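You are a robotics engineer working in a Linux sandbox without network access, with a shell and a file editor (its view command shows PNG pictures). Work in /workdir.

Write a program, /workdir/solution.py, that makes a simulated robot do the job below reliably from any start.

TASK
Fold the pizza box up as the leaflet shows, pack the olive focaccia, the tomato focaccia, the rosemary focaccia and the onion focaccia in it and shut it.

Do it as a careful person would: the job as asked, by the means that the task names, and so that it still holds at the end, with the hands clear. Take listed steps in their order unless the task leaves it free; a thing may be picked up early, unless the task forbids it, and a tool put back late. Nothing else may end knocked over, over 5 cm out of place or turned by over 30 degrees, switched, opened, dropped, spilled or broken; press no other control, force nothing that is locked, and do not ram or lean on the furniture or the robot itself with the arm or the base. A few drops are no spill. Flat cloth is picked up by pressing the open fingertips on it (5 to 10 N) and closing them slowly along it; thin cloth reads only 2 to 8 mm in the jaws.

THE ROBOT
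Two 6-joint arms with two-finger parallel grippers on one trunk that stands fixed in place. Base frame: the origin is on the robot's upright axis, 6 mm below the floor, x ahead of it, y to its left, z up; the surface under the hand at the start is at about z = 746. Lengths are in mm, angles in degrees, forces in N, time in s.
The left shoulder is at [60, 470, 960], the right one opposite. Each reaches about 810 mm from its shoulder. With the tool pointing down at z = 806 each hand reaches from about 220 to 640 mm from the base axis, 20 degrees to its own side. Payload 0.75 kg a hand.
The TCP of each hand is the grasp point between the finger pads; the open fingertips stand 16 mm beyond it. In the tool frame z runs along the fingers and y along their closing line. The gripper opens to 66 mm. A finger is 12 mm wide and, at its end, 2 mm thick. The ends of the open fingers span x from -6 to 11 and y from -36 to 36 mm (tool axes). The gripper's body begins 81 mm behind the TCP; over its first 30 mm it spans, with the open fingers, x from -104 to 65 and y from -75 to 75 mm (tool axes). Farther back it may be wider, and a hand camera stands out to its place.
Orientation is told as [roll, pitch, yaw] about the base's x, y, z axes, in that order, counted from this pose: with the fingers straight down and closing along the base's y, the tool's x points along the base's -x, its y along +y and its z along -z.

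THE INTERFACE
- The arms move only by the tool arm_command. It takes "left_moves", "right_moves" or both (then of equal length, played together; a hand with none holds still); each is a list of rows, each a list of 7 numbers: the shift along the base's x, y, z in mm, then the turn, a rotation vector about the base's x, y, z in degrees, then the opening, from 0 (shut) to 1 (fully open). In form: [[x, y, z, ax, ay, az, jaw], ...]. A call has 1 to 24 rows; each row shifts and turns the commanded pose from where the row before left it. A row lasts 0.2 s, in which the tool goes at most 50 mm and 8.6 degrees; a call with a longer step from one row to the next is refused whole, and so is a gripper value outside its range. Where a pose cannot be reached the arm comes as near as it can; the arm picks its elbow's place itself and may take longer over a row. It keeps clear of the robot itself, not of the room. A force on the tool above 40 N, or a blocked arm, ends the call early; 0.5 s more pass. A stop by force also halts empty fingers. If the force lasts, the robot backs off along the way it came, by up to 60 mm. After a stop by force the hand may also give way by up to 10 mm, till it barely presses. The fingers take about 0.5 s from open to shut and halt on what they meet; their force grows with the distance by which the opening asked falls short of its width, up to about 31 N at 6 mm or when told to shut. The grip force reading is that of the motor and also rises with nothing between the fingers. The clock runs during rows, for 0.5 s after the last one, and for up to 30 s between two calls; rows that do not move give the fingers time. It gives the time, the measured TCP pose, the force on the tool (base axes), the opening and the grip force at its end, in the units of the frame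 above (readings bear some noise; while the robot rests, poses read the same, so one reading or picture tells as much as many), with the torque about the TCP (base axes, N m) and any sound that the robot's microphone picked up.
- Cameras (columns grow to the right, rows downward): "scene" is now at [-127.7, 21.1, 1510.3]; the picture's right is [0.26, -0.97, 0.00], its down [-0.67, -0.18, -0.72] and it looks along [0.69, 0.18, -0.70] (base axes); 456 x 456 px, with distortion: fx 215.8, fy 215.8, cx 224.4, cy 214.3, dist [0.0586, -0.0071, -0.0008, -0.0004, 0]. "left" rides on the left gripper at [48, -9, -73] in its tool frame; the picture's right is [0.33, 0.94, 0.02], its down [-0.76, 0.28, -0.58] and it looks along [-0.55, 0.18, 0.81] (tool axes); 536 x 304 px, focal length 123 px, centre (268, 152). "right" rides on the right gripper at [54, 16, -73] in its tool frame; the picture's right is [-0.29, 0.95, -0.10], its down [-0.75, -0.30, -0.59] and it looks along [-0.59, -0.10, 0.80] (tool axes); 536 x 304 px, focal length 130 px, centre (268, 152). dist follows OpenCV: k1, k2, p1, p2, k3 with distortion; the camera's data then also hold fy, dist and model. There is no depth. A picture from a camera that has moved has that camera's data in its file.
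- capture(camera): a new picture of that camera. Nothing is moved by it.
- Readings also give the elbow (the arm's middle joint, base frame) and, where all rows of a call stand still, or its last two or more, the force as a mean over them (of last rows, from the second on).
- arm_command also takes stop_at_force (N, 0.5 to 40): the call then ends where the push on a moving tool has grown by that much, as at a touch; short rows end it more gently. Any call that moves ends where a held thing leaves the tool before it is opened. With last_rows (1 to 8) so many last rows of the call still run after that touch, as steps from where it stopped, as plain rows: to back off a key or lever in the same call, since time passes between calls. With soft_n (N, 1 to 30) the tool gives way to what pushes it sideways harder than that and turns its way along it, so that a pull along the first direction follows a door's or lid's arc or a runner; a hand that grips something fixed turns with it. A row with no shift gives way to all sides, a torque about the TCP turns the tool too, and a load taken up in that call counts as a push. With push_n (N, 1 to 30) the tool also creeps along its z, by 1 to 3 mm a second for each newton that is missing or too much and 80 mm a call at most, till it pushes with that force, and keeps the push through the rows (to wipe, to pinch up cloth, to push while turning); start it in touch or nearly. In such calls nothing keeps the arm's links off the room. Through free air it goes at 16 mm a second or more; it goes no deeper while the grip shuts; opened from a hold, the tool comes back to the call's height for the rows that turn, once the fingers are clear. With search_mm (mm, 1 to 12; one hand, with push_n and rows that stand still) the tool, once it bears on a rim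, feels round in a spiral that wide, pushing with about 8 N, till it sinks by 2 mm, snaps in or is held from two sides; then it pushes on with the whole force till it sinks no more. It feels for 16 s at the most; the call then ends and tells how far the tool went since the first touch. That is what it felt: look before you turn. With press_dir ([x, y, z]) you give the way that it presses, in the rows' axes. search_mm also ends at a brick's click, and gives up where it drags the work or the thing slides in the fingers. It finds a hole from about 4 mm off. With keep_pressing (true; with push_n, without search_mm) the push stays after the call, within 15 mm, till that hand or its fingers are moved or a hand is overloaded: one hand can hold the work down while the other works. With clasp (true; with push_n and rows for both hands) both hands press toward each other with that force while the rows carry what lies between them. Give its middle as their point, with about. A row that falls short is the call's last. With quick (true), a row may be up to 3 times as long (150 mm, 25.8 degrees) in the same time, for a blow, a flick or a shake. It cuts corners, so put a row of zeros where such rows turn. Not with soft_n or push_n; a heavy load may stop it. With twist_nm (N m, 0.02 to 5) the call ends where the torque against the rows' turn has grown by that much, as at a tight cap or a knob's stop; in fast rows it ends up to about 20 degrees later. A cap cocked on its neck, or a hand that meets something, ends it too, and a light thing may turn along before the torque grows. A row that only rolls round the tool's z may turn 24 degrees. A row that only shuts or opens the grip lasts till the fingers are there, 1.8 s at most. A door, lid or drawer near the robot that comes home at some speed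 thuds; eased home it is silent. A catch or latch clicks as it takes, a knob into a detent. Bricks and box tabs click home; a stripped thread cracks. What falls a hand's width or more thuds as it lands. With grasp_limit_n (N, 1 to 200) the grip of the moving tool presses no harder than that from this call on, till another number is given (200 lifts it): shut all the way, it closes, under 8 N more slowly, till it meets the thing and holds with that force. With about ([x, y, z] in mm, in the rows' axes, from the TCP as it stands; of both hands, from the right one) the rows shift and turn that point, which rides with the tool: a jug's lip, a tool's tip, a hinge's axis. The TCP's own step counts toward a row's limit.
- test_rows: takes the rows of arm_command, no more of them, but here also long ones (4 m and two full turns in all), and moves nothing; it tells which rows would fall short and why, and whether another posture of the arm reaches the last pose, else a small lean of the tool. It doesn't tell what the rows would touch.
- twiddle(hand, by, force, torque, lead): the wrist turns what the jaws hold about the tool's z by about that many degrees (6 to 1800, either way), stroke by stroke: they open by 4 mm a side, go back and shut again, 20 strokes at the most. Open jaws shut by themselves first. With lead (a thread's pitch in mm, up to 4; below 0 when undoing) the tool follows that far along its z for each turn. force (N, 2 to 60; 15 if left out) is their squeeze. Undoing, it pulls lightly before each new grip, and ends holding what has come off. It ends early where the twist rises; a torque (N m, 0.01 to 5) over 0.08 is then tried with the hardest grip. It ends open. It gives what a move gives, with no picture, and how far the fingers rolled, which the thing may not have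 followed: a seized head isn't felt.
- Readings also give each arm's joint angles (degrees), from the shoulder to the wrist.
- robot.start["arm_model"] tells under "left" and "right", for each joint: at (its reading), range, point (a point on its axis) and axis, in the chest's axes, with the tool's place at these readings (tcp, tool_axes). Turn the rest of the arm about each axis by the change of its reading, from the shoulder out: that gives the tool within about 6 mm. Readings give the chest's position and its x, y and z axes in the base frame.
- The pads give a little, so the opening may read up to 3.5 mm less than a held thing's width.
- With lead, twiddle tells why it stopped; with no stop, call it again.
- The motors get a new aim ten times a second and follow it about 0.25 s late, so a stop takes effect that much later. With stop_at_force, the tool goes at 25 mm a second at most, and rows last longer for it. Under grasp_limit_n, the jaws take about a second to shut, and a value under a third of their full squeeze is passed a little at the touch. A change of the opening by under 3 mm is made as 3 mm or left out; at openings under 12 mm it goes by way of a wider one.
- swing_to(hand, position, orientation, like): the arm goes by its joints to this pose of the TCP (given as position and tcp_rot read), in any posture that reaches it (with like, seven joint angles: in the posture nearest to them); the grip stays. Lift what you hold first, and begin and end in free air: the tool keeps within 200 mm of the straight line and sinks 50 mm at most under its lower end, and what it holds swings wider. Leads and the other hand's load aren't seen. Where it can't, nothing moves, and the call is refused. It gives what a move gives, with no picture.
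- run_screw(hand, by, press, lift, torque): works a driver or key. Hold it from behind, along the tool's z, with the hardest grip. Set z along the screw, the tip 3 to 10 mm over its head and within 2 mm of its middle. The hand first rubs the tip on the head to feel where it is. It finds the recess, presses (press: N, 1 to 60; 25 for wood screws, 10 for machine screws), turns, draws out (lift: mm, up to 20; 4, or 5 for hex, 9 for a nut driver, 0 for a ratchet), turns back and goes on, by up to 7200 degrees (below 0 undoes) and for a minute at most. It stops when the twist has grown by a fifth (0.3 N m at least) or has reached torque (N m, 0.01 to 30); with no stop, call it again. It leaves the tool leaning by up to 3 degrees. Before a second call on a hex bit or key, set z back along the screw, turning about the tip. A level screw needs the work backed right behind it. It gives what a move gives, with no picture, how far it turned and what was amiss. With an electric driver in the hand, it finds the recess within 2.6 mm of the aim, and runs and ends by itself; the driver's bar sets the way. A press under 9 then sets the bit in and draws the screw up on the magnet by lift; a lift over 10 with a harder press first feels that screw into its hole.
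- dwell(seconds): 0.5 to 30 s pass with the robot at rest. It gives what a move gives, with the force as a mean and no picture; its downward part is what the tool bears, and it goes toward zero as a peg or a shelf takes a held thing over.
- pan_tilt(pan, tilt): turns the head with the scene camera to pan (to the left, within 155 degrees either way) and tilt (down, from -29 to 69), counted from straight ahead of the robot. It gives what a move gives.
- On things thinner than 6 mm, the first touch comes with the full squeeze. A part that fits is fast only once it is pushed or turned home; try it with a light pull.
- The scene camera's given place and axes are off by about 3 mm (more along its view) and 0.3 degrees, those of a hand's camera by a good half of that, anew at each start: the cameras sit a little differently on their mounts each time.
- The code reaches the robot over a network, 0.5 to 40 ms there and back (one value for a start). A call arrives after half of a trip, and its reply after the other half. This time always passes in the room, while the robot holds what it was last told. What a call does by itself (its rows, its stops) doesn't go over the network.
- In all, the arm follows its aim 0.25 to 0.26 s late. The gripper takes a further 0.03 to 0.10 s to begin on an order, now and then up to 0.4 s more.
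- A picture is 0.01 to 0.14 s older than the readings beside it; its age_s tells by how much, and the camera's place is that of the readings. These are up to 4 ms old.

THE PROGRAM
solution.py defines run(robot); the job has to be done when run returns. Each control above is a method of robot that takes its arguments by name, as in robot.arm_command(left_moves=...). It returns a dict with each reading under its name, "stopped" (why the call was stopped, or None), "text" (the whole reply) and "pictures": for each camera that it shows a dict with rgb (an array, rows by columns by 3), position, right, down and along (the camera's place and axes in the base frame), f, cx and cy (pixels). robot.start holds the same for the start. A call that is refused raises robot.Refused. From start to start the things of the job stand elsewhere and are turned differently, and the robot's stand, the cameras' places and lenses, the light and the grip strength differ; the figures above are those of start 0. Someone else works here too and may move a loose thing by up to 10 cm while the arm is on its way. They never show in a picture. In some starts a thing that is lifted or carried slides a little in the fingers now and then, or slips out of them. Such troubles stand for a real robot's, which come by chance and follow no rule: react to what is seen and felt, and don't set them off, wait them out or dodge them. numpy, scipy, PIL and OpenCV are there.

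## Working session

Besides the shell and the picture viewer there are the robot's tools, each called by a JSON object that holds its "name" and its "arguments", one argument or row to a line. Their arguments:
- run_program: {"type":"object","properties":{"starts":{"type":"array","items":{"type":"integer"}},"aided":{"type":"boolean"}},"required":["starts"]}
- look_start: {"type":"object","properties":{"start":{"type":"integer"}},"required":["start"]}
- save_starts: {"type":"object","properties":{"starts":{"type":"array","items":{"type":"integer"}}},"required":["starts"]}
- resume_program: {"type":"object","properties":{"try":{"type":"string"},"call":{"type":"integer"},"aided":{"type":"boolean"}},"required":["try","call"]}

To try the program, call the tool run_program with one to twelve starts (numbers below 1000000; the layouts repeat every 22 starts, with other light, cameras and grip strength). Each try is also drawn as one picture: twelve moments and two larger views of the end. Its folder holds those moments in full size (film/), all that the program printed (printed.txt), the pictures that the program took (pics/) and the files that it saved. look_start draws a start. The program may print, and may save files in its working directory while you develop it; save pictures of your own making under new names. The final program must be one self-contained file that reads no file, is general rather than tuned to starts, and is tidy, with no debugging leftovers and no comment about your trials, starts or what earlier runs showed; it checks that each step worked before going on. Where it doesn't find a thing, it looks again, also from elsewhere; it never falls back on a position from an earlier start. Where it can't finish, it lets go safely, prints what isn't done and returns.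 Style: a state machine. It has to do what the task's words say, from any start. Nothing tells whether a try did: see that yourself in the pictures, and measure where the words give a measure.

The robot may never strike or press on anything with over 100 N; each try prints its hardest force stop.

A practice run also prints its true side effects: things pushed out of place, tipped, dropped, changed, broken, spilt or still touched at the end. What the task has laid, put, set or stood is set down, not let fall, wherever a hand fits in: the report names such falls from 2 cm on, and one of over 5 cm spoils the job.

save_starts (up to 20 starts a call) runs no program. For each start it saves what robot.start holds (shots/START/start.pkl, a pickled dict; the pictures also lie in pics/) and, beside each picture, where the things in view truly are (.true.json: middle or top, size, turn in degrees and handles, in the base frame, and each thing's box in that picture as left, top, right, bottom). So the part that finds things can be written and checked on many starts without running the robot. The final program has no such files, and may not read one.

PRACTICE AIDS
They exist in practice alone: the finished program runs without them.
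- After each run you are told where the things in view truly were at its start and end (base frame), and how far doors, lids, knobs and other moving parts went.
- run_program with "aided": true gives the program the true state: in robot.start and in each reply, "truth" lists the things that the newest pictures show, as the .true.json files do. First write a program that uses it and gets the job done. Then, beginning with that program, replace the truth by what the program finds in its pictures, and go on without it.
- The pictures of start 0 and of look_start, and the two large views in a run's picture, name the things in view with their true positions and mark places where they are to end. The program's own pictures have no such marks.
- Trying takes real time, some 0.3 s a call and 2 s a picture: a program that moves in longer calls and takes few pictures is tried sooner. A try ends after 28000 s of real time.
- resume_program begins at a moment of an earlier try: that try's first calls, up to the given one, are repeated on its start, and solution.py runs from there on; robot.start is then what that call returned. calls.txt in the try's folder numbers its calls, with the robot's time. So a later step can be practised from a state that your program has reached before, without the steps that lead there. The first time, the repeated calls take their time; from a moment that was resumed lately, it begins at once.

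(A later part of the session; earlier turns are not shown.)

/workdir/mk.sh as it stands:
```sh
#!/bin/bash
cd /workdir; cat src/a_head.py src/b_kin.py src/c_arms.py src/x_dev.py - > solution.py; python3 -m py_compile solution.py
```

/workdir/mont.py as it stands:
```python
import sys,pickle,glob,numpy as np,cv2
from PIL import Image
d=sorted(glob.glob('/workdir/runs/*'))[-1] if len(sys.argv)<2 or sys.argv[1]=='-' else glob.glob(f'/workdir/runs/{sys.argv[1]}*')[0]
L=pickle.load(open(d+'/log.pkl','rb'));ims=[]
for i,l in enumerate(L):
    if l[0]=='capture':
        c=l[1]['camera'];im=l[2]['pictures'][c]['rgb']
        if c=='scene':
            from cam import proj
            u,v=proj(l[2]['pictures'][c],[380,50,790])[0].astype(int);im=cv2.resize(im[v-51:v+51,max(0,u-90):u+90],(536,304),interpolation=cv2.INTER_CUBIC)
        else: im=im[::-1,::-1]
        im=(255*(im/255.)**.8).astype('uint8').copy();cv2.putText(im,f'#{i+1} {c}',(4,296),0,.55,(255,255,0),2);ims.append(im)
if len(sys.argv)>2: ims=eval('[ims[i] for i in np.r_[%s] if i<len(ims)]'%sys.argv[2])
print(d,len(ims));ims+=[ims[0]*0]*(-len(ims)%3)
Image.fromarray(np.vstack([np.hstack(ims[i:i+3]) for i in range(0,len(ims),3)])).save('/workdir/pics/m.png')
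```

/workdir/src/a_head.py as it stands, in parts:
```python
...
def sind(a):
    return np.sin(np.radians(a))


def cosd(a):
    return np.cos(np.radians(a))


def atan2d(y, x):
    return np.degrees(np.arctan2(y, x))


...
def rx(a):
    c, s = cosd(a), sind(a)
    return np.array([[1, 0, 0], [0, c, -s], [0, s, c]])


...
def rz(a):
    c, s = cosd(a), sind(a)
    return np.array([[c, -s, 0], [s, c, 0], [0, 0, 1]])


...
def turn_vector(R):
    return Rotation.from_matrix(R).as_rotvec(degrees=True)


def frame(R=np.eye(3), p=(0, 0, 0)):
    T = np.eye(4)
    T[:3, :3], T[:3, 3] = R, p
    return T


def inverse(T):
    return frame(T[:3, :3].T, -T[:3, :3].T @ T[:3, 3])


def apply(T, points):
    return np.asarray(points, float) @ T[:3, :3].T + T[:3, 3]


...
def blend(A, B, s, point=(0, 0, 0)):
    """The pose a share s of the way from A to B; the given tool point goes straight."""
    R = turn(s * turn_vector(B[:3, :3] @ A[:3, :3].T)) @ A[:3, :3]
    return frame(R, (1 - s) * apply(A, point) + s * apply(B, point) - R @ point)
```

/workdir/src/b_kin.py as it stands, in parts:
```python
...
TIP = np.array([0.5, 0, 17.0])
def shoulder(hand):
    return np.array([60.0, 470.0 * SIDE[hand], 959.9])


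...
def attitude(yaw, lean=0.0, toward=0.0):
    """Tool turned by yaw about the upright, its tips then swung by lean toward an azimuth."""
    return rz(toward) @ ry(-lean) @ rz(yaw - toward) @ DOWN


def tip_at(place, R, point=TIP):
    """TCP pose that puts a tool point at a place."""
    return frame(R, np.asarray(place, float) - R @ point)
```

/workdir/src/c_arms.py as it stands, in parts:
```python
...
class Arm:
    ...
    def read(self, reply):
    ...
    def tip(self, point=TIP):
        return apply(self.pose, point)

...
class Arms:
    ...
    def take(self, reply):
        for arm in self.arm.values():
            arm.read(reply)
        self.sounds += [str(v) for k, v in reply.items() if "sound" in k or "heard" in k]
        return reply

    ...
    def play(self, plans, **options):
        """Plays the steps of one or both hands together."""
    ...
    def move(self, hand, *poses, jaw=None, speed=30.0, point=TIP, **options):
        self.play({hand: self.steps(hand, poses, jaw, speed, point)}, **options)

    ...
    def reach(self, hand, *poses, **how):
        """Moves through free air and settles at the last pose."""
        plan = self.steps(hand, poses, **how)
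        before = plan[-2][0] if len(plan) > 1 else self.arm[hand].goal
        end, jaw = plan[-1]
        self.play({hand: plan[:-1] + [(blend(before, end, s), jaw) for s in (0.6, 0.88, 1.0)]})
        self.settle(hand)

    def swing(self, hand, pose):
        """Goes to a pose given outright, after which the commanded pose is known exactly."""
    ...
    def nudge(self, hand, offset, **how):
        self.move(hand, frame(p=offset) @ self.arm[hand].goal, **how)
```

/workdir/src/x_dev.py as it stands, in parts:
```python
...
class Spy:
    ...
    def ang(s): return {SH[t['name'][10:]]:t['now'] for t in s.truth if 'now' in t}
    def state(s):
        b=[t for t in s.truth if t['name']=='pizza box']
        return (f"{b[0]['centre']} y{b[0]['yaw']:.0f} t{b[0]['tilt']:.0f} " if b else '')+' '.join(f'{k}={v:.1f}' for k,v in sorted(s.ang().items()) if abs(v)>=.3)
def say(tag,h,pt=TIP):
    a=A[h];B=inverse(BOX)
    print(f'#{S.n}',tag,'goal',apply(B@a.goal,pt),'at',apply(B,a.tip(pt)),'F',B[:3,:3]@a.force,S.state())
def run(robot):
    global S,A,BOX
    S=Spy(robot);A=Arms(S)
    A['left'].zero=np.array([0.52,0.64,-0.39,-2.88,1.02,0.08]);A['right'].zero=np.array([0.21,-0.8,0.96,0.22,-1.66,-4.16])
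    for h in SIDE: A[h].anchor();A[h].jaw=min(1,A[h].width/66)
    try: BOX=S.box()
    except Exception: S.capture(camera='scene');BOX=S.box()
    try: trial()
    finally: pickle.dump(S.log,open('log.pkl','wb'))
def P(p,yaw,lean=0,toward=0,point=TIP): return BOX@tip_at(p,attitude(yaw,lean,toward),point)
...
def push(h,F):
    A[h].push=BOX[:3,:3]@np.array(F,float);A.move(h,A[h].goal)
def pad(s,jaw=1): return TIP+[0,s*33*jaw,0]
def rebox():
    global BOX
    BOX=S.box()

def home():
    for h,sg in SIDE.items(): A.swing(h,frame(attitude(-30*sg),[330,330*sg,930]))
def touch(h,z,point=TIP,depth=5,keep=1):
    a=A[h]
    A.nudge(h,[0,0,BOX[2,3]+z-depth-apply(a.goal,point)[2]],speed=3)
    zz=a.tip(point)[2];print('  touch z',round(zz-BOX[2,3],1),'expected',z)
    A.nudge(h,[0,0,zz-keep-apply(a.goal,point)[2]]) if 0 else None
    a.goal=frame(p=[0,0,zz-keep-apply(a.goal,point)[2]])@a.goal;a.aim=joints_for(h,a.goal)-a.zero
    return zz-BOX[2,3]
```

{"name": "resume_program", "arguments": {
  "try": "013_start20",
  "call": 23,
  "aided": true
}}

```text
start 20: the program ran to its end; ended at 77 s after 42 calls; force stops 0; side effects: focaccia box is still touched; focaccia box right side is still touched; picture: runs/016_start20/film.png
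truly, at the start (base frame, mm): pizza box middle [388.0, 48.0, 737.0], turned -1.0 degrees; olive focaccia middle [294.0, -323.0, 758.0], turned -96.0 degrees; pizza box inside top [388.0, 49.0, 738.0], turned -1.0 degrees; tomato focaccia middle [346.0, -236.0, 758.0], turned -102.0 degrees; rosemary focaccia middle [368.0, -342.0, 758.0], turned 90.0 degrees; onion focaccia middle [452.0, -270.0, 758.0], turned -172.0 degrees; pizza box front wall middle [386.0, -58.0, 737.0], turned to -0.0 degrees (shut 90.0, open 0.0); pizza box wall top middle [385.0, -86.0, 737.0], turned to -0.0 degrees (shut 90.0, open 0.0); pizza box left side middle [262.0, 50.0, 737.0], turned to 0.0 degrees (shut 90.0, open 0.0); pizza box left front ear middle [260.0, -57.0, 737.0], turned to -0.0 degrees (shut 90.0, open 0.0); pizza box inner wall middle [385.0, -112.0, 737.0], turned to -0.0 degrees (shut 90.0, open 0.0); pizza box back wall middle [390.0, 153.0, 737.0], turned to -0.0 degrees (shut 90.0, open 0.0); pizza box right side middle [513.0, 45.0, 737.0], turned to 0.0 degrees (shut 90.0, open 0.0); pizza box right front ear middle [511.0, -62.0, 737.0], turned to -0.0 degrees (shut 90.0, open 0.0); serving board middle [365.0, -292.0, 742.0], turned -119.0 degrees; pizza box left back ear middle [264.0, 155.0, 737.0], turned to 0.0 degrees (shut 90.0, open 0.0)
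truly, at the end (base frame, mm): pizza box middle [367.0, 182.0, 737.0], turned -9.0 degrees; olive focaccia middle [294.0, -323.0, 758.0], turned -96.0 degrees; pizza box inside top [367.0, 184.0, 738.0], turned -9.0 degrees; tomato focaccia middle [346.0, -236.0, 758.0], turned -102.0 degrees; rosemary focaccia middle [368.0, -342.0, 758.0], turned 90.0 degrees; onion focaccia middle [452.0, -270.0, 758.0], turned -172.0 degrees; pizza box right side middle [491.0, 163.0, 737.0], turned to 0.9 degrees (shut 90.0, open 0.0); pizza box right back ear middle [507.0, 267.0, 737.0], turned to 0.0 degrees (shut 90.0, open 0.0); pizza box front wall middle [350.0, 78.0, 737.0], turned to 0.1 degrees (shut 90.0, open 0.0); pizza box wall top middle [346.0, 51.0, 737.0], turned to -0.0 degrees (shut 90.0, open 0.0); pizza box left side middle [242.0, 202.0, 737.0], turned to 0.0 degrees (shut 90.0, open 0.0); pizza box inner wall middle [342.0, 24.0, 737.0], turned to -0.0 degrees (shut 90.0, open 0.0); pizza box back wall middle [383.0, 287.0, 737.0], turned to 0.0 degrees (shut 90.0, open 0.0); pizza box left front ear middle [226.0, 96.0, 737.0], turned to 0.0 degrees (shut 90.0, open 0.0); pizza box right front ear middle [474.0, 57.0, 737.0], turned to 0.0 degrees (shut 90.0, open 0.0); pizza box right lid wing middle [513.0, 371.0, 737.0], turned to 0.0 degrees (shut 90.0, open 0.0)
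truly, parts that move: pizza box front wall turns from 90 (shut) to 0 (open) degrees: -0 at the start, -0 to 0.1 on the way, 0.1 at the end; pizza box wall top turns from 90 (shut) to 0 (open) degrees: -0 at the start, -0 to -0 on the way, -0 at the end; pizza box left side turns from 90 (shut) to 0 (open) degrees: 0 at the start, 0 to 0 on the way, 0 at the end; pizza box left front ear turns from 90 (shut) to 0 (open) degrees: -0 at the start, -0 to -0 on the way, 0 at the end; pizza box inner wall turns from 90 (shut) to 0 (open) degrees: -0 at the start, -0 to -0 on the way, -0 at the end; pizza box back wall turns from 90 (shut) to 0 (open) degrees: -0 at the start, -0 to -0 on the way, 0 at the end; pizza box right side turns from 90 (shut) to 0 (open) degrees: 0 at the start, 0 to 7.8 on the way, 0.9 at the end; pizza box right front ear turns from 90 (shut) to 0 (open) degrees: -0 at the start, -0 to -0 on the way, 0 at the end
6  48.   -2.5] F [10.5 -2.3 -2.9] [371.0, 181.0, 737.0] y-10 t0 RS=3.0
#12 8 goal [147.3  50.    2.5] at [145.5  48.1  -1.3] F [ 9.7 -1.1 -3.3] [371.0, 181.0, 737.0] y-10 t0 RS=4.4
#13 10 goal [147.   50.    4.5] at [144.2  48.7   0.5] F [ 8.  -0.6 -4. ] [370.0, 181.0, 737.0] y-10 t0 RS=6.2
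#14 12 goal [146.5  50.    6.5] at [144.4  48.6   1.6] F [11.2 -0.4 -4.1] [370.0, 181.0, 737.0] y-10 t0 RS=7.6
#15 15 goal [145.6  50.    9.5] at [133.8  41.6   2. ] F [ 2.3 -1.8 -1.9] [370.0, 181.0, 737.0] y-10 t0 
  touch z -5.6 expected 0
#20 pushed 10 7 goal [148.   50.   -7.1] at [146.7  49.4  -5.3] F [ 9.5 -0.3  2.5] [370.0, 181.0, 737.0] y-10 t0 
#21 0 goal [148.   50.   -5.6] at [146.6  49.4  -5.3] F [9.3 0.5 1.1] [370.0, 181.0, 737.0] y-10 t0 
#22 1.5 goal [148.   50.   -4.1] at [146.5  49.3  -5.2] F [10.6 -0.1 -0.9] [370.0, 181.0, 737.0] y-10 t0 
#23 3 goal [147.9  50.   -2.6] at [146.4  49.4  -5.2] F [12.5 -1.  -2.5] [370.0, 181.0, 737.0] y-10 t0 
#24 4.5 goal [147.8  50.   -1.1] at [146.3  49.4  -4.8] F [13.8 -0.7 -2.1] [370.0, 181.0, 737.0] y-10 t0 RS=0.5
#25 6 goal [147.6  50.    0.4] at [145.8  49.7  -3.8] F [12.4 -0.5 -2.7] [370.0, 181.0, 737.0] y-10 t0 RS=1.9
#26 8 goal [147.3  50.    2.4] at [144.9  49.8  -1.7] F [12.3 -0.2 -3. ] [369.0, 182.0, 737.0] y-10 t0 RS=4.1
#27 10 goal [147.   50.    4.4] at [145.   49.9  -0.7] F [12.9  0.1 -3.2] [369.0, 182.0, 737.0] y-10 t0 RS=5.1
#28 12 goal [146.5  50.    6.4] at [144.6  50.1   1.5] F [11.9  0.5 -4. ] [369.0, 182.0, 737.0] y-10 t0 RS=7.8
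#29 15 goal [145.6  50.    9.4] at [130.7  37.2   1.1] F [ 4.5 -2.2 -1.2] [368.0, 182.0, 737.0] y-9 t0 
  touch z -5.2 expected 0
#35 pushed 22 6 goal [148.   50.   -6.7] at [145.9  46.5  -4.5] F [ 6.1 -0.1  0.5] [368.0, 182.0, 737.0] y-9 t0 
#36 0 goal [148.   50.   -5.2] at [145.7  46.6  -4.3] F [10.2 -0.8  0.4] [368.0, 182.0, 737.0] y-9 t0 
#37 1.5 goal [148.   50.   -3.7] at [145.6  46.6  -4.5] F [14.  -3.2  0.5] [368.0, 182.0, 737.0] y-9 t0 
#38 3 goal [147.9  50.   -2.2] at [145.5  46.7  -4.5] F [ 9.5 -1.4 -1.8] [368.0, 182.0, 737.0] y-9 t0 
#39 4.5 goal [147.8  50.   -0.7] at [145.   47.   -4.5] F [11.1 -1.6 -2.4] [368.0, 182.0, 737.0] y-9 t0 
#40 6 goal [147.6  50.    0.8] at [145.2  47.1  -4.1] F [12.5 -2.1 -2.2] [368.0, 182.0, 737.0] y-9 t0 RS=0.7
#41 8 goal [147.3  50.    2.8] at [145.2  47.4  -2. ] F [13.9 -2.1 -2.5] [367.0, 182.0, 737.0] y-9 t0 RS=3.2
#42 10 goal [147.   50.    4.8] at [138.3  46.1  -0.7] F [ 5.  -0.6 -2.3] [367.0, 182.0, 737.0] y-9 t0 RS=0.9
```

```bash
cd /workdir && cat $(ls -d runs/* | tail -1)/printed.txt | sed 's/\[3[0-9.]*, [0-9.]*, 737.0\]//' | head -24
```

```text
  touch z -5.5 expected 0
#6 pushed 10 4 goal [148.  50.  -7.] at [146.1  47.7  -5.1] F [ 5.5 -0.4  0.9]  y-10 t0 
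#7 0 goal [148.   50.   -5.5] at [145.8  47.8  -5.1] F [10.8 -1.5 -1.9]  y-10 t0 
#8 1.5 goal [148.  50.  -4.] at [145.8  47.8  -5.1] F [ 8.3 -1.3 -1.6]  y-10 t0 
#9 3 goal [147.9  50.   -2.5] at [145.8  47.9  -3.8] F [10.2 -2.9 -2.5]  y-10 t0 RS=1.5
#10 4.5 goal [147.8  50.   -1. ] at [145.8  48.   -3.4] F [10.4 -3.1 -2.3]  y-10 t0 RS=1.9
#11 6 goal [147.6  50.    0.5] at [145.6  48.   -2.5] F [10.5 -2.3 -2.9]  y-10 t0 RS=3.0
#12 8 goal [147.3  50.    2.5] at [145.5  48.1  -1.3] F [ 9.7 -1.1 -3.3]  y-10 t0 RS=4.4
#13 10 goal [147.   50.    4.5] at [144.2  48.7   0.5] F [ 8.  -0.6 -4. ]  y-10 t0 RS=6.2
#14 12 goal [146.5  50.    6.5] at [144.4  48.6   1.6] F [11.2 -0.4 -4.1]  y-10 t0 RS=7.6
#15 15 goal [145.6  50.    9.5] at [133.8  41.6   2. ] F [ 2.3 -1.8 -1.9]  y-10 t0 
  touch z -5.6 expected 0
#20 pushed 10 7 goal [148.   50.   -7.1] at [146.7  49.4  -5.3] F [ 9.5 -0.3  2.5]  y-10 t0 
#21 0 goal [148.   50.   -5.6] at [146.6  49.4  -5.3] F [9.3 0.5 1.1]  y-10 t0 
#22 1.5 goal [148.   50.   -4.1] at [146.5  49.3  -5.2] F [10.6 -0.1 -0.9]  y-10 t0 
#23 3 goal [147.9  50.   -2.6] at [146.4  49.4  -5.2] F [12.5 -1.  -2.5]  y-10 t0 
#24 4.5 goal [147.8  50.   -1.1] at [146.3  49.4  -4.8] F [13.8 -0.7 -2.1]  y-10 t0 RS=0.5
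#25 6 goal [147.6  50.    0.4] at [145.8  49.7  -3.8] F [12.4 -0.5 -2.7]  y-10 t0 RS=1.9
#26 8 goal [147.3  50.    2.4] at [144.9  49.8  -1.7] F [12.3 -0.2 -3. ]  y-10 t0 RS=4.1
#27 10 goal [147.   50.    4.4] at [145.   49.9  -0.7] F [12.9  0.1 -3.2]  y-10 t0 RS=5.1
#28 12 goal [146.5  50.    6.4] at [144.6  50.1   1.5] F [11.9  0.5 -4. ]  y-10 t0 RS=7.8
#29 15 goal [145.6  50.    9.4] at [130.7  37.2   1.1] F [ 4.5 -2.2 -1.2]  y-9 t0 
  touch z -5.2 expected 0
#35 pushed 22 6 goal [148.   50.   -6.7] at [145.9  46.5  -4.5] F [ 6.1 -0.1  0.5]  y-9 t0 
```

```bash
cd /workdir && cat > show.sh <<'E'
#!/bin/bash
cat $(ls -d /workdir/runs/* | tail -1)/printed.txt | sed 's/, 7[345][0-9].0\]/]/; s/\.0\b//g; s/  */ /g' | sed -n "${1:-1,200}p"
E
chmod +x show.sh
python3 - <<'E'
s=open('src/x_dev.py').read()
s=s.replace("    finally: pickle.dump(S.log,open('log.pkl','wb'))","    finally: pickle.dump(S.log,open('log.pkl','wb'));print(' '*2500+'.')")
open('src/x_dev.py','w').write(s)
E
./mk.sh <<'E'
def trial():
    global BOX
    h='left';A.swing(h,A[h].reading)
    S.arm_command(right_moves=[[12,-6,-4,0,0,0,1]])
    for lean,F in ((0,4),(-8,4),(0,10)):
        rebox();o=(-90,lean,180,pad(1,.45));A[h].push*=0
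        A.reach(h,P([156,30,40],*o),P([156,30,6],*o),jaw=.45)
        z=touch(h,0,o[3],9)
        A.move(h,P([148,30,z-1.5],*o),speed=2)
        push(h,[-F,0,-1]);say(f'pushed {lean} {F}',h,o[3]);S.capture(camera=h)
        for dz in (4.5,8,10,12,15,18,22,26,30):
            A.move(h,P([99.7+np.sqrt(48.3**2-dz**2),30,z+dz],*o),speed=1,jaw=None);say(dz,h,o[3])
            if dz>9 and S.ang()['RS']<1: break
        A[h].push*=0
    A.reach(h,P([30,60,80],-70,20,-70),jaw=1)
    g='right';A.swing(g,frame(p=[-20,-60,60])@A[g].reading)
    A.reach(h,P([30,20,10],-70,20,-70));touch(h,1.5,depth=8);push(h,[0,0,-20]);h=g
    rebox();o=(0,35,70,pad(-1))
    A.reach(h,P([-122,-150,50],*o),P([-122,-147,10],*o))
    z=touch(h,0,o[3],5)
    A.move(h,P([-122,-136,z-1.5],*o),speed=2)
    push(h,[0,3,-1]);say(f'pushed',h,o[3]);S.capture(camera=h)
    for th in (5,10,15,20,25,30,35,40):
        A.move(h,P([-122,-78-59*cosd(th),z+59*sind(th)],*o),speed=1.5);say(th,h,o[3])
    S.capture(camera=h);A[h].push*=0
    for y,zz in((-125,20),(-110,25),(-95,30),(-80,30),(-70,28),(-60,24)):
        A.move(h,P([-122,y,z+zz],*o),speed=5);a=S.state()
        A.move(h,P([-122,-145,z+10],*o),speed=8);b=S.state();S.dwell(seconds=5);print(y,zz,'held',a,'free',b,S.state())
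E
```

```text
(no output)
```

{"name": "resume_program", "arguments": {
  "try": "013_start20",
  "call": 23,
  "aided": true
}}

```text
start 20: the program crashed; ended at 78 s after 40 calls; force stops 0; side effects: focaccia box is still touched; picture: runs/017_start20/film.png
truly, at the start (base frame, mm): pizza box middle [388.0, 48.0, 737.0], turned -1.0 degrees; olive focaccia middle [294.0, -323.0, 758.0], turned -96.0 degrees; pizza box inside top [388.0, 49.0, 738.0], turned -1.0 degrees; tomato focaccia middle [346.0, -236.0, 758.0], turned -102.0 degrees; rosemary focaccia middle [368.0, -342.0, 758.0], turned 90.0 degrees; onion focaccia middle [452.0, -270.0, 758.0], turned -172.0 degrees; pizza box front wall middle [386.0, -58.0, 737.0], turned to -0.0 degrees (shut 90.0, open 0.0); pizza box wall top middle [385.0, -86.0, 737.0], turned to -0.0 degrees (shut 90.0, open 0.0); pizza box left side middle [262.0, 50.0, 737.0], turned to 0.0 degrees (shut 90.0, open 0.0); pizza box left front ear middle [260.0, -57.0, 737.0], turned to -0.0 degrees (shut 90.0, open 0.0); pizza box inner wall middle [385.0, -112.0, 737.0], turned to -0.0 degrees (shut 90.0, open 0.0); pizza box back wall middle [390.0, 153.0, 737.0], turned to -0.0 degrees (shut 90.0, open 0.0); pizza box right side middle [513.0, 45.0, 737.0], turned to 0.0 degrees (shut 90.0, open 0.0); pizza box right front ear middle [511.0, -62.0, 737.0], turned to -0.0 degrees (shut 90.0, open 0.0); serving board middle [365.0, -292.0, 742.0], turned -119.0 degrees; pizza box left back ear middle [264.0, 155.0, 737.0], turned to 0.0 degrees (shut 90.0, open 0.0)
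truly, at the end (base frame, mm): pizza box middle [365.0, 147.0, 737.0], turned -10.0 degrees; olive focaccia middle [294.0, -323.0, 758.0], turned -96.0 degrees; pizza box inside top [365.0, 149.0, 738.0], turned -10.0 degrees; tomato focaccia middle [346.0, -236.0, 758.0], turned -102.0 degrees; rosemary focaccia middle [368.0, -342.0, 758.0], turned 90.0 degrees; onion focaccia middle [452.0, -270.0, 758.0], turned -172.0 degrees; pizza box back wall middle [383.0, 252.0, 737.0], turned to 0.0 degrees (shut 90.0, open 0.0); pizza box left front ear middle [223.0, 63.0, 737.0], turned to 0.0 degrees (shut 90.0, open 0.0); pizza box right back ear middle [506.0, 230.0, 737.0], turned to 0.1 degrees (shut 90.0, open 0.0); pizza box right side middle [489.0, 126.0, 737.0], turned to 0.1 degrees (shut 90.0, open 0.0); pizza box wall top middle [342.0, 16.0, 737.0], turned to 0.0 degrees (shut 90.0, open 0.0); pizza box front wall middle [347.0, 43.0, 737.0], turned to 0.0 degrees (shut 90.0, open 0.0); pizza box left side middle [241.0, 169.0, 737.0], turned to 0.0 degrees (shut 90.0, open 0.0); pizza box inner wall middle [338.0, -10.0, 737.0], turned to 0.0 degrees (shut 90.0, open 0.0); pizza box lid middle [399.0, 351.0, 737.0], turned to -0.0 degrees (shut 90.0, open 0.0); pizza box left back ear middle [259.0, 272.0, 737.0], turned to 0.1 degrees (shut 90.0, open 0.0)
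truly, parts that move: pizza box front wall turns from 90 (shut) to 0 (open) degrees: -0 at the start, -0 to -0 on the way, 0 at the end; pizza box wall top turns from 90 (shut) to 0 (open) degrees: -0 at the start, -0 to -0 on the way, 0 at the end; pizza box left side turns from 90 (shut) to 0 (open) degrees: 0 at the start, 0 to 0 on the way, 0 at the end; pizza box left front ear turns from 90 (shut) to 0 (open) degrees: -0 at the start, -0 to -0 on the way, 0 at the end; pizza box inner wall turns from 90 (shut) to 0 (open) degrees: -0 at the start, -0 to -0 on the way, 0 at the end; pizza box back wall turns from 90 (shut) to 0 (open) degrees: -0 at the start, -0 to -0 on the way, 0 at the end; pizza box right side turns from 90 (shut) to 0 (open) degrees: 0 at the start, 0 to 0.1 on the way, 0.1 at the end; pizza box right front ear turns from 90 (shut) to 0 (open) degrees: -0 at the start, -0 to -0 on the way, 0 at the end
                                                                                                                                                                                                                                                                                                                                                                                                                                                                                                                                                                                                                                                                                                                                                                                                                                                                                                                                                                                                                                                                                                                                                                                                                                                                                                                                                                                                                                                                                                              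                                                                                      .
Traceback (most recent call last):
  File "solution.py", line 345, in run
    try: trial()
         ~~~~~^^
  File "solution.py", line 389, in trial
    A.reach(h,P([-122,-150,50],*o),P([-122,-147,10],*o))
    ~~~~~~~^^^^^^^^^^^^^^^^^^^^^^^^^^^^^^^^^^^^^^^^^^^^^
  File "solution.py", line 291, in reach
    self.play({hand: plan[:-1] + [(blend(before, end, s), jaw) for s in (0.6, 0.88, 1.0)]})
    ~~~~~~~~~^^^^^^^^^^^^^^^^^^^^^^^^^^^^^^^^^^^^^^^^^^^^^^^^^^^^^^^^^^^^^^^^^^^^^^^^^^^^^^
  File "solution.py", line 272, in play
    raise Trouble(reply["stopped"] or short[0])
<run_path>.Trouble: right hand out of reach, approached as far as the arm can: row 11 (row 11: the arm would meet the robot's body; short by 5.0 mm and 3.0 degrees)
```

```bash
cd /workdir && ./show.sh; python3 mont.py
```

```text
 touch z -2.6 expected 0
#8 pushed 0 4 goal [148. 30. -4.1] at [146.5 28. -2.5] F [4.7 0.3 2. ] [372, 181] y-10 t0 
#10 4.5 goal [147.8 30. 1.9] at [138.5 25.4 -2.4] F [ 1.7 -1. -0.8] [372, 181] y-10 t0 
#11 8 goal [147.3 30. 5.4] at [136.8 24.5 -2.4] F [ 3. -1.3 -2.7] [372, 181] y-10 t0 
#12 10 goal [147. 30. 7.4] at [136.6 24.4 0.2] F [ 4.4 -0.6 -2.2] [372, 181] y-10 t0 
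 touch z 1.6 expected 0
#17 pushed -8 4 goal [148. 30. 0.1] at [146.8 28.4 2.2] F [3.2 0.2 2.7] [372, 181] y-10 t0 
#19 4.5 goal [147.8 30. 6.1] at [140.3 25.1 1.9] F [ 3.5 -2.1 0.6] [372, 181] y-10 t0 
#20 8 goal [147.3 30. 9.6] at [136.3 23.8 1.5] F [ 3.4 -1.9 -2.4] [372, 181] y-10 t0 
#21 10 goal [147. 30. 11.6] at [135.9 24.4 2.8] F [ 3. -1.3 -1.3] [372, 181] y-10 t0 
 touch z -2.4 expected 0
#27 pushed 0 10 goal [148. 30. -3.9] at [144.4 25.2 -2.5] F [5.7 2. 5.1] [372, 181] y-10 t0 
#29 4.5 goal [147.8 30. 2.1] at [134.6 18.7 -2.6] F [ 4.8 -0.1 1.2] [372, 181] y-10 t0 
#30 8 goal [147.3 30. 5.6] at [130.5 16.7 -2.2] F [ 4.6 -1. -0.2] [372, 181] y-10 t0 
#31 10 goal [147. 30. 7.6] at [127.9 15.3 -2.2] F [ 5.9 -0.6 -0.9] [372, 181] y-10 t0 
 touch z 1.5 expected 1.5
 !! 40 right hand out of reach, approached as far as the arm can row 11 (row 11: the arm would meet the robot's body; short by 5 mm and 3 degrees)
 .
Traceback (most recent call last):
 File "solution.py", line 345, in run
 try: trial()
 ~~~~~^^
 File "solution.py", line 389, in trial
 A.reach(h,P([-122,-150,50],*o),P([-122,-147,10],*o))
 ~~~~~~~^^^^^^^^^^^^^^^^^^^^^^^^^^^^^^^^^^^^^^^^^^^^^
 File "solution.py", line 291, in reach
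 self.play({hand: plan[:-1] + [(blend(before, end, s), jaw) for s in (0.6, 0.88, 1)]})
 ~~~~~~~~~^^^^^^^^^^^^^^^^^^^^^^^^^^^^^^^^^^^^^^^^^^^^^^^^^^^^^^^^^^^^^^^^^^^^^^^^^^^^^^
 File "solution.py", line 272, in play
 raise Trouble(reply["stopped"] or short[0])
<run_path>.Trouble: right hand out of reach, approached as far as the arm can: row 11 (row 11: the arm would meet the robot's body; short by 5 mm and 3 degrees)
/workdir/runs/017_start20 3
```

View /workdir/pics/m.png

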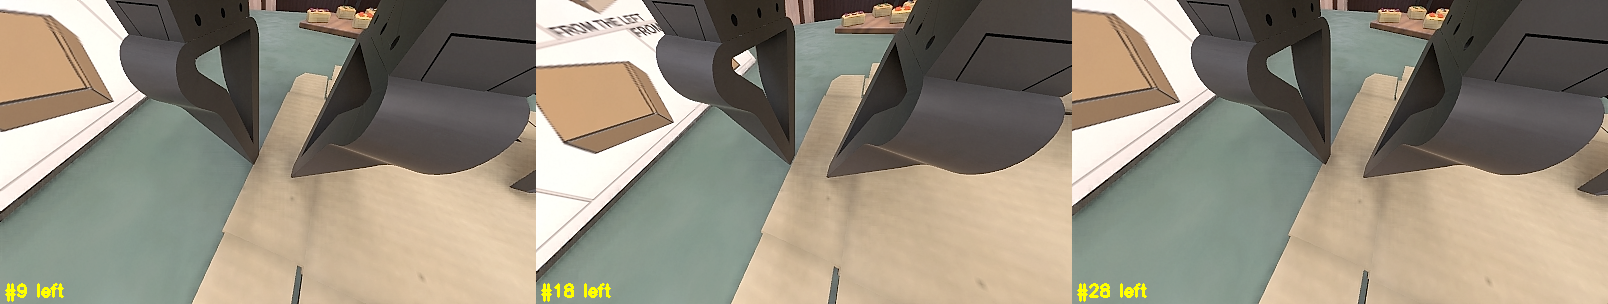

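```bash
cd /workdir && sed -i "s/;print(' '\*2500+'.')//" src/x_dev.py && cat >> src/x_dev.py <<'E'
def release(h,up=50):
    S.arm_command(**{h+'_moves':[[0,0,up/5,0,0,0,A[h].jaw]]*5+[[0,0,0,0,0,0,A[h].jaw]]});A.take(S.last);A[h].push=np.zeros(3);A.swing(h,A[h].reading)
E
./mk.sh <<'E'
def trial():
    global BOX
    h='left';A.swing(h,A[h].reading)
    g='right';release(g,80);A.nudge(g,[0,-150,0]);rebox()
    A.reach(h,P([60,20,60],-70,20,-70),P([60,20,10],-70,20,-70));touch(h,1.5,depth=8);push(h,[0,0,-20]);h=g
    rebox();o=(0,20,90,pad(-1))
    A.reach(h,P([122,-150,50],*o),P([122,-147,10],*o))
    z=touch(h,0,o[3],5)
    A.move(h,P([122,-136,z-1.5],*o),speed=2)
    push(h,[0,4,-1]);say(f'pushed',h,o[3]);S.capture(camera=h)
    for th in (5,10,15,20,25,30,35,40):
        A.move(h,P([122,-78-59*cosd(th),z+59*sind(th)],*o),speed=1.5);say(th,h,o[3])
    S.capture(camera=h);A[h].push*=0
    for y,zz in((-125,20),(-110,25),(-95,30),(-80,30),(-70,28),(-60,24)):
        A.move(h,P([122,y,z+zz],*o),speed=5);a=S.state()
        A.move(h,P([122,-145,z+10],*o),speed=8);b=S.state();S.dwell(seconds=5);print(y,zz,'held',a[28:],'free',b[28:],S.state()[28:])
    S.capture(camera=h)
E
```

```text
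(no output)
```

{"name": "resume_program", "arguments": {
  "try": "013_start20",
  "call": 23,
  "aided": true
}}

```text
start 20: the program crashed; ended at 78 s after 29 calls; force stops 0; side effects: focaccia box is still touched; picture: runs/018_start20/film.png
truly, at the start (base frame, mm): pizza box middle [388.0, 48.0, 737.0], turned -1.0 degrees; olive focaccia middle [294.0, -323.0, 758.0], turned -96.0 degrees; pizza box inside top [388.0, 49.0, 738.0], turned -1.0 degrees; tomato focaccia middle [346.0, -236.0, 758.0], turned -102.0 degrees; rosemary focaccia middle [368.0, -342.0, 758.0], turned 90.0 degrees; onion focaccia middle [452.0, -270.0, 758.0], turned -172.0 degrees; pizza box front wall middle [386.0, -58.0, 737.0], turned to -0.0 degrees (shut 90.0, open 0.0); pizza box wall top middle [385.0, -86.0, 737.0], turned to -0.0 degrees (shut 90.0, open 0.0); pizza box left side middle [262.0, 50.0, 737.0], turned to 0.0 degrees (shut 90.0, open 0.0); pizza box left front ear middle [260.0, -57.0, 737.0], turned to -0.0 degrees (shut 90.0, open 0.0); pizza box inner wall middle [385.0, -112.0, 737.0], turned to -0.0 degrees (shut 90.0, open 0.0); pizza box back wall middle [390.0, 153.0, 737.0], turned to -0.0 degrees (shut 90.0, open 0.0); pizza box right side middle [513.0, 45.0, 737.0], turned to 0.0 degrees (shut 90.0, open 0.0); pizza box right front ear middle [511.0, -62.0, 737.0], turned to -0.0 degrees (shut 90.0, open 0.0); serving board middle [365.0, -292.0, 742.0], turned -119.0 degrees; pizza box left back ear middle [264.0, 155.0, 737.0], turned to 0.0 degrees (shut 90.0, open 0.0)
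truly, at the end (base frame, mm): pizza box middle [360.0, 146.0, 737.0], turned -9.0 degrees; olive focaccia middle [294.0, -323.0, 758.0], turned -96.0 degrees; pizza box inside top [360.0, 148.0, 738.0], turned -9.0 degrees; tomato focaccia middle [346.0, -236.0, 758.0], turned -102.0 degrees; rosemary focaccia middle [368.0, -342.0, 758.0], turned 90.0 degrees; onion focaccia middle [452.0, -270.0, 758.0], turned -172.0 degrees; pizza box right front ear middle [466.0, 19.0, 738.0], turned to 1.9 degrees (shut 90.0, open 0.0); pizza box right side middle [484.0, 125.0, 737.0], turned to 0.0 degrees (shut 90.0, open 0.0); pizza box right back ear middle [501.0, 229.0, 737.0], turned to 0.0 degrees (shut 90.0, open 0.0); pizza box back wall middle [377.0, 250.0, 737.0], turned to 0.0 degrees (shut 90.0, open 0.0); pizza box wall top middle [338.0, 15.0, 737.0], turned to -0.0 degrees (shut 90.0, open 0.0); pizza box front wall middle [342.0, 42.0, 737.0], turned to 0.0 degrees (shut 90.0, open 0.0); pizza box inner wall middle [333.0, -12.0, 737.0], turned to 0.0 degrees (shut 90.0, open 0.0); pizza box left side middle [236.0, 166.0, 737.0], turned to 0.0 degrees (shut 90.0, open 0.0); pizza box lid middle [393.0, 349.0, 737.0], turned to -0.0 degrees (shut 90.0, open 0.0); pizza box right lid wing middle [508.0, 333.0, 737.0], turned to 0.0 degrees (shut 90.0, open 0.0)
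truly, parts that move: pizza box front wall turns from 90 (shut) to 0 (open) degrees: -0 at the start, -0 to -0 on the way, 0 at the end; pizza box wall top turns from 90 (shut) to 0 (open) degrees: -0 at the start, -0 to -0 on the way, -0 at the end; pizza box left side turns from 90 (shut) to 0 (open) degrees: 0 at the start, 0 to 0 on the way, 0 at the end; pizza box left front ear turns from 90 (shut) to 0 (open) degrees: -0 at the start, -0 to -0 on the way, 0 at the end; pizza box inner wall turns from 90 (shut) to 0 (open) degrees: -0 at the start, -0 to -0 on the way, 0 at the end; pizza box back wall turns from 90 (shut) to 0 (open) degrees: -0 at the start, -0 to -0 on the way, 0 at the end; pizza box right side turns from 90 (shut) to 0 (open) degrees: 0 at the start, 0 to 0 on the way, 0 at the end; pizza box right front ear turns from 90 (shut) to 0 (open) degrees: -0 at the start, -0 to 16.2 on the way, 1.9 at the end
  touch z 1.6 expected 1.5
  touch z 2.2 expected 0
#13 pushed goal [ 122.  -136.     0.7] at [ 123.  -135.1    2.1] F [ -4.9 -13.8   7.5] [360.0, 146.0, 737.0] y-10 t0 
#15 5 goal [ 122.  -136.8    7.3] at [ 117.6 -135.7    3. ] F [ 5.   5.1 -2.3] [360.0, 146.0, 737.0] y-10 t0 rfe=0.5
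#16 10 goal [ 122.  -136.1   12.4] at [ 114.8 -135.1    7.8] F [-2.1 -6.8 -0.8] [360.0, 146.0, 737.0] y-10 t0 rfe=5.1
#17 15 goal [ 122.  -135.    17.5] at [ 114.8 -134.5   11.2] F [ 0.3 -3.1 -2. ] [360.0, 146.0, 737.0] y-10 t0 rfe=8.6
#18 20 goal [ 122.  -133.4   22.4] at [ 114.9 -134.    15.3] F [-0.4 -4.1 -1.6] [360.0, 146.0, 737.0] y-10 t0 rfe=12.4
#19 25 goal [ 122.  -131.5   27.1] at [ 115.  -132.5   19.2] F [-1.8 -6.2  0. ] [360.0, 146.0, 737.0] y-10 t0 rfe=16.2
#20 30 goal [ 122.  -129.1   31.7] at [ 107.2 -119.9   28.1] F [-3.1 -4.9  0.3] [360.0, 146.0, 737.0] y-9 t0 rfe=1.9
#21 35 goal [ 122.  -126.3   36. ] at [ 108.2 -117.1   34.5] F [-0.8 -2.7 -0.1] [360.0, 146.0, 737.0] y-9 t0 rfe=1.9
#22 40 goal [ 122.  -123.2   40.1] at [ 109.3 -114.4   40.7] F [-3.4 -5.   0.4] [360.0, 146.0, 737.0] y-9 t0 rfe=1.9
-125 20 held  rfe=1.9 free  rfe=1.9  rfe=1.9
-110 25 held  rfe=1.9 free  rfe=1.9  rfe=1.9
Traceback (most recent call last):
  File "solution.py", line 345, in run
    try: trial()
         ~~~~~^^
  File "solution.py", line 387, in trial
    A.move(h,P([122,y,z+zz],*o),speed=5);a=S.state()
    ~~~~~~^^^^^^^^^^^^^^^^^^^^^^^^^^^^^^
  File "solution.py", line 275, in move
    self.play({hand: self.steps(hand, poses, jaw, speed, point)}, **options)
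    ~~~~~~~~~^^^^^^^^^^^^^^^^^^^^^^^^^^^^^^^^^^^^^^^^^^^^^^^^^^^^^^^^^^^^^^^
  File "solution.py", line 264, in play
    raise Trouble(f"a path of the {h} hand is out of reach")
<run_path>.Trouble: a path of the right hand is out of reach
```

```bash
cd /workdir && ./mk.sh <<'E'
def trial():
    global BOX
    h='left';A.swing(h,A[h].reading)
    for lean,dy,tilt,F,sp in ((7,0,0,5,3),(7,15,15,5,3),(7,15,-15,5,3),(7,-15,15,5,3),(7,-15,-15,5,3),(7,0,0,3,3),(7,0,0,5,8),(7,0,0,9,3)):
        rebox();A[h].push*=0;pt=pad(1)
        Q=lambda p:BOX@tip_at(p,rz(dy)@rx(tilt)@attitude(-90,lean,180),pt)
        try: A.reach(h,Q([158,40,30]),Q([158,40,6]))
        except Trouble as e: print(e);continue
        z=touch(h,0,pt,9)
        A.move(h,Q([148,40,z-1.5]),speed=2)
        push(h,[-F,0,-1]);out=[]
        for dz in (9,13,17):
            A.move(h,Q([99.7+np.sqrt(48.3**2-dz**2),40,z+dz]),speed=sp);p=apply(inverse(BOX),A[h].tip(pt))
            out.append(f"dz{p[2]-z:.1f} x{p[0]:.1f} e{48.3*sind(S.ang()['RS']):.1f} F{A[h].force[0]:.0f},{A[h].force[2]:.0f}")
        print(lean,dy,tilt,F,sp,' | '.join(out))
        A[h].push*=0
E
```

```text
(no output)
```

{"name": "resume_program", "arguments": {
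  "try": "013_start20",
  "call": 23,
  "aided": true
}}

```text
start 20: the program ran to its end; ended at 112 s after 70 calls; force stops 0; side effects: focaccia box is still touched; focaccia box right side is still touched; picture: runs/019_start20/film.png
truly, at the start (base frame, mm): pizza box middle [388.0, 48.0, 737.0], turned -1.0 degrees; olive focaccia middle [294.0, -323.0, 758.0], turned -96.0 degrees; pizza box inside top [388.0, 49.0, 738.0], turned -1.0 degrees; tomato focaccia middle [346.0, -236.0, 758.0], turned -102.0 degrees; rosemary focaccia middle [368.0, -342.0, 758.0], turned 90.0 degrees; onion focaccia middle [452.0, -270.0, 758.0], turned -172.0 degrees; pizza box front wall middle [386.0, -58.0, 737.0], turned to -0.0 degrees (shut 90.0, open 0.0); pizza box wall top middle [385.0, -86.0, 737.0], turned to -0.0 degrees (shut 90.0, open 0.0); pizza box left side middle [262.0, 50.0, 737.0], turned to 0.0 degrees (shut 90.0, open 0.0); pizza box left front ear middle [260.0, -57.0, 737.0], turned to -0.0 degrees (shut 90.0, open 0.0); pizza box inner wall middle [385.0, -112.0, 737.0], turned to -0.0 degrees (shut 90.0, open 0.0); pizza box back wall middle [390.0, 153.0, 737.0], turned to -0.0 degrees (shut 90.0, open 0.0); pizza box right side middle [513.0, 45.0, 737.0], turned to 0.0 degrees (shut 90.0, open 0.0); pizza box right front ear middle [511.0, -62.0, 737.0], turned to -0.0 degrees (shut 90.0, open 0.0); serving board middle [365.0, -292.0, 742.0], turned -119.0 degrees; pizza box left back ear middle [264.0, 155.0, 737.0], turned to 0.0 degrees (shut 90.0, open 0.0)
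truly, at the end (base frame, mm): pizza box middle [359.0, 184.0, 737.0], turned -7.0 degrees; olive focaccia middle [294.0, -323.0, 758.0], turned -96.0 degrees; pizza box inside top [360.0, 186.0, 738.0], turned -7.0 degrees; tomato focaccia middle [346.0, -236.0, 758.0], turned -102.0 degrees; rosemary focaccia middle [368.0, -342.0, 758.0], turned 90.0 degrees; onion focaccia middle [452.0, -270.0, 758.0], turned -172.0 degrees; pizza box right side middle [483.0, 168.0, 742.0], turned to 11.8 degrees (shut 90.0, open 0.0); pizza box right back ear middle [497.0, 273.0, 742.0], turned to 0.0 degrees (shut 90.0, open 0.0); pizza box front wall middle [346.0, 79.0, 737.0], turned to 0.1 degrees (shut 90.0, open 0.0); pizza box wall top middle [342.0, 52.0, 737.0], turned to -0.0 degrees (shut 90.0, open 0.0); pizza box left side middle [235.0, 200.0, 737.0], turned to 0.0 degrees (shut 90.0, open 0.0); pizza box inner wall middle [339.0, 26.0, 737.0], turned to -0.0 degrees (shut 90.0, open 0.0); pizza box back wall middle [373.0, 289.0, 737.0], turned to 0.0 degrees (shut 90.0, open 0.0); pizza box left front ear middle [221.0, 94.0, 737.0], turned to 0.0 degrees (shut 90.0, open 0.0); pizza box right front ear middle [470.0, 62.0, 742.0], turned to 0.0 degrees (shut 90.0, open 0.0); pizza box right lid wing middle [501.0, 377.0, 737.0], turned to 0.0 degrees (shut 90.0, open 0.0)
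truly, parts that move: pizza box front wall turns from 90 (shut) to 0 (open) degrees: -0 at the start, -0 to 0.1 on the way, 0.1 at the end; pizza box wall top turns from 90 (shut) to 0 (open) degrees: -0 at the start, -0 to -0 on the way, -0 at the end; pizza box left side turns from 90 (shut) to 0 (open) degrees: 0 at the start, 0 to 0 on the way, 0 at the end; pizza box left front ear turns from 90 (shut) to 0 (open) degrees: -0 at the start, -0 to -0 on the way, 0 at the end; pizza box inner wall turns from 90 (shut) to 0 (open) degrees: -0 at the start, -0 to -0 on the way, -0 at the end; pizza box back wall turns from 90 (shut) to 0 (open) degrees: -0 at the start, -0 to -0 on the way, 0 at the end; pizza box right side turns from 90 (shut) to 0 (open) degrees: 0 at the start, 0 to 11.8 on the way, 11.8 at the end; pizza box right front ear turns from 90 (shut) to 0 (open) degrees: -0 at the start, -0 to -0 on the way, 0 at the end
  touch z -5.4 expected 0
7 0 0 5 3 dz5.1 x144.3 e4.7 F11,-4 | dz8.8 x138.4 e-0.0 F4,-1 | dz9.2 x131.1 e-0.0 F4,-2
  touch z -4.5 expected 0
7 15 15 5 3 dz3.4 x135.7 e-0.0 F4,-2 | dz6.4 x133.1 e-0.0 F6,-1 | dz10.4 x132.9 e-0.0 F5,-1
  touch z -3.1 expected 0
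7 15 -15 5 3 dz7.5 x147.4 e7.0 F12,-4 | dz10.3 x146.3 e9.9 F12,-4 | dz11.3 x131.4 e0.0 F3,-1
  touch z -4.5 expected 0
7 -15 15 5 3 dz5.1 x147.1 e5.0 F10,-4 | dz8.3 x146.6 e8.0 F12,-4 | dz8.7 x133.5 e-0.0 F4,-2
  touch z -3.4 expected 0
7 -15 -15 5 3 dz3.7 x136.5 e-0.0 F3,-2 | dz7.2 x135.1 e-0.0 F4,-2 | dz10.6 x133.4 e-0.0 F4,-3
  touch z -5.4 expected 0
7 0 0 3 3 dz6.2 x146.6 e6.1 F11,-3 | dz8.6 x146.0 e8.1 F10,-4 | dz9.1 x135.2 e-0.0 F4,-3
  touch z -5.4 expected 0
7 0 0 5 8 dz5.7 x146.2 e5.5 F11,-3 | dz8.2 x145.9 e8.0 F12,-4 | dz8.4 x133.1 e0.0 F4,-2
  touch z -3.7 expected 0
7 0 0 9 3 dz2.4 x140.7 e3.5 F10,-3 | dz5.7 x140.4 e6.7 F11,-3 | dz8.7 x140.0 e9.9 F13,-4
```

```bash
cd /workdir && cat >> src/x_dev.py <<'E'
def natural(h,place,most=545):
    d=place-shoulder(h);az=atan2d(d[1],d[0])
    for lean in range(0,50,3):
        R=attitude(az,lean,az)
        if np.linalg.norm(d-217*R[:,2])<most: break
    return R
def drag(G,spots={'left':[0,190],'right':[0,-50]},F=5):
    rebox()
    for h,s in spots.items():
        a,b=apply(BOX,[*s,1.5]),apply(G,[*s,1.5]);R=natural(h,max(a,b,key=lambda p:np.linalg.norm(p-shoulder(h))))
        A.reach(h,tip_at(a+[0,0,50],R),tip_at(a+[0,0,12],R),jaw=0);touch(h,1.5,depth=7);push(h,[0,0,-F])
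    for i in range(3):
        rebox();D=G@inverse(BOX)
        if np.linalg.norm(G[:2,3]-BOX[:2,3])<6 and abs(turn_vector(D[:3,:3])[2])<2: break
        n=int(np.linalg.norm(G[:2,3]-BOX[:2,3])/10)+4
        A.play({h:[(frame(p=(apply(blend(BOX,G,k/n)@inverse(BOX),apply(A[h].goal,TIP))-apply(A[h].goal,TIP))*[1,1,0])@A[h].goal,0) for k in range(1,n+1)] for h in spots});print('drag',S.state())
    for h in spots: letgo(h)
    rebox()
def letgo(h,up=60):
    a=A[h];a.push=np.zeros(3);A.move(h,frame(p=[0,0,2])@a.pose);A.nudge(h,[0,0,up],speed=12)
def hold(h,spot,F,jaw=0):
    a=apply(BOX,[*spot,1.5]);R=natural(h,a,520)
    A.reach(h,tip_at(a+[0,0,60],R),tip_at(a+[0,0,12],R),jaw=jaw);touch(h,1.5,depth=7);push(h,F)
E
./mk.sh <<'E'
def trial():
    global BOX
    home();S.capture(camera='scene');rebox()
    drag(frame(rz(0),[400,130,BOX[2,3]]))
    hold('right',[20,-10],[5,0,-28],1);say('hold','right');print('CALL',S.n)
    h='left'
    for lean,F,sp in ((8,9,4),(8,12,4)):
        rebox();A[h].push*=0;pt=pad(1)
        Q=lambda p:BOX@tip_at(p,attitude(-90,lean,180),pt)
        A.reach(h,Q([158,40,60]),Q([158,40,6]),jaw=1)
        z=touch(h,0,pt,9)
        A.move(h,Q([148,40,z-1.5]),speed=2)
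        push(h,[-F,0,-1]);out=[]
        for dz in (13,20,26,32,36):
            A.move(h,Q([101+np.sqrt(48.3**2-(dz-6)**2),40,z+dz]),speed=sp);p=apply(inverse(BOX),A[h].tip(pt))
            out.append(f"dz{p[2]-z:.1f} x{p[0]:.1f} e{48.3*sind(S.ang()['RS']):.1f} F{A[h].force[0]:.0f},{A[h].force[2]:.0f}")
            if S.ang()['RS']>30: break
        print(lean,F,sp,' | '.join(out),S.state());S.capture(camera=h)
        A[h].push*=0;A.move(h,Q([165,40,30]));print(S.state())
        if S.ang()['RS']>8: break
    else: return
    rebox();A.reach(h,Q([160,40,z+2]))
    for x,zz in((135,15),(120,25),(110,28),(103,30),(95,30),(87,28),(80,24)):
        A.move(h,Q([135,40,z+15]),Q([x,40,z+zz]),speed=5);a=S.ang()['RS'];f=A[h].force
        A.move(h,Q([150,40,z+12]),speed=8);b=S.ang()['RS'];S.dwell(seconds=5);print(x,zz,'held',a,'free',b,S.ang()['RS'],f)
    S.capture(camera=h);S.dwell(seconds=30);print(S.state())
E
```

```text
(no output)
```

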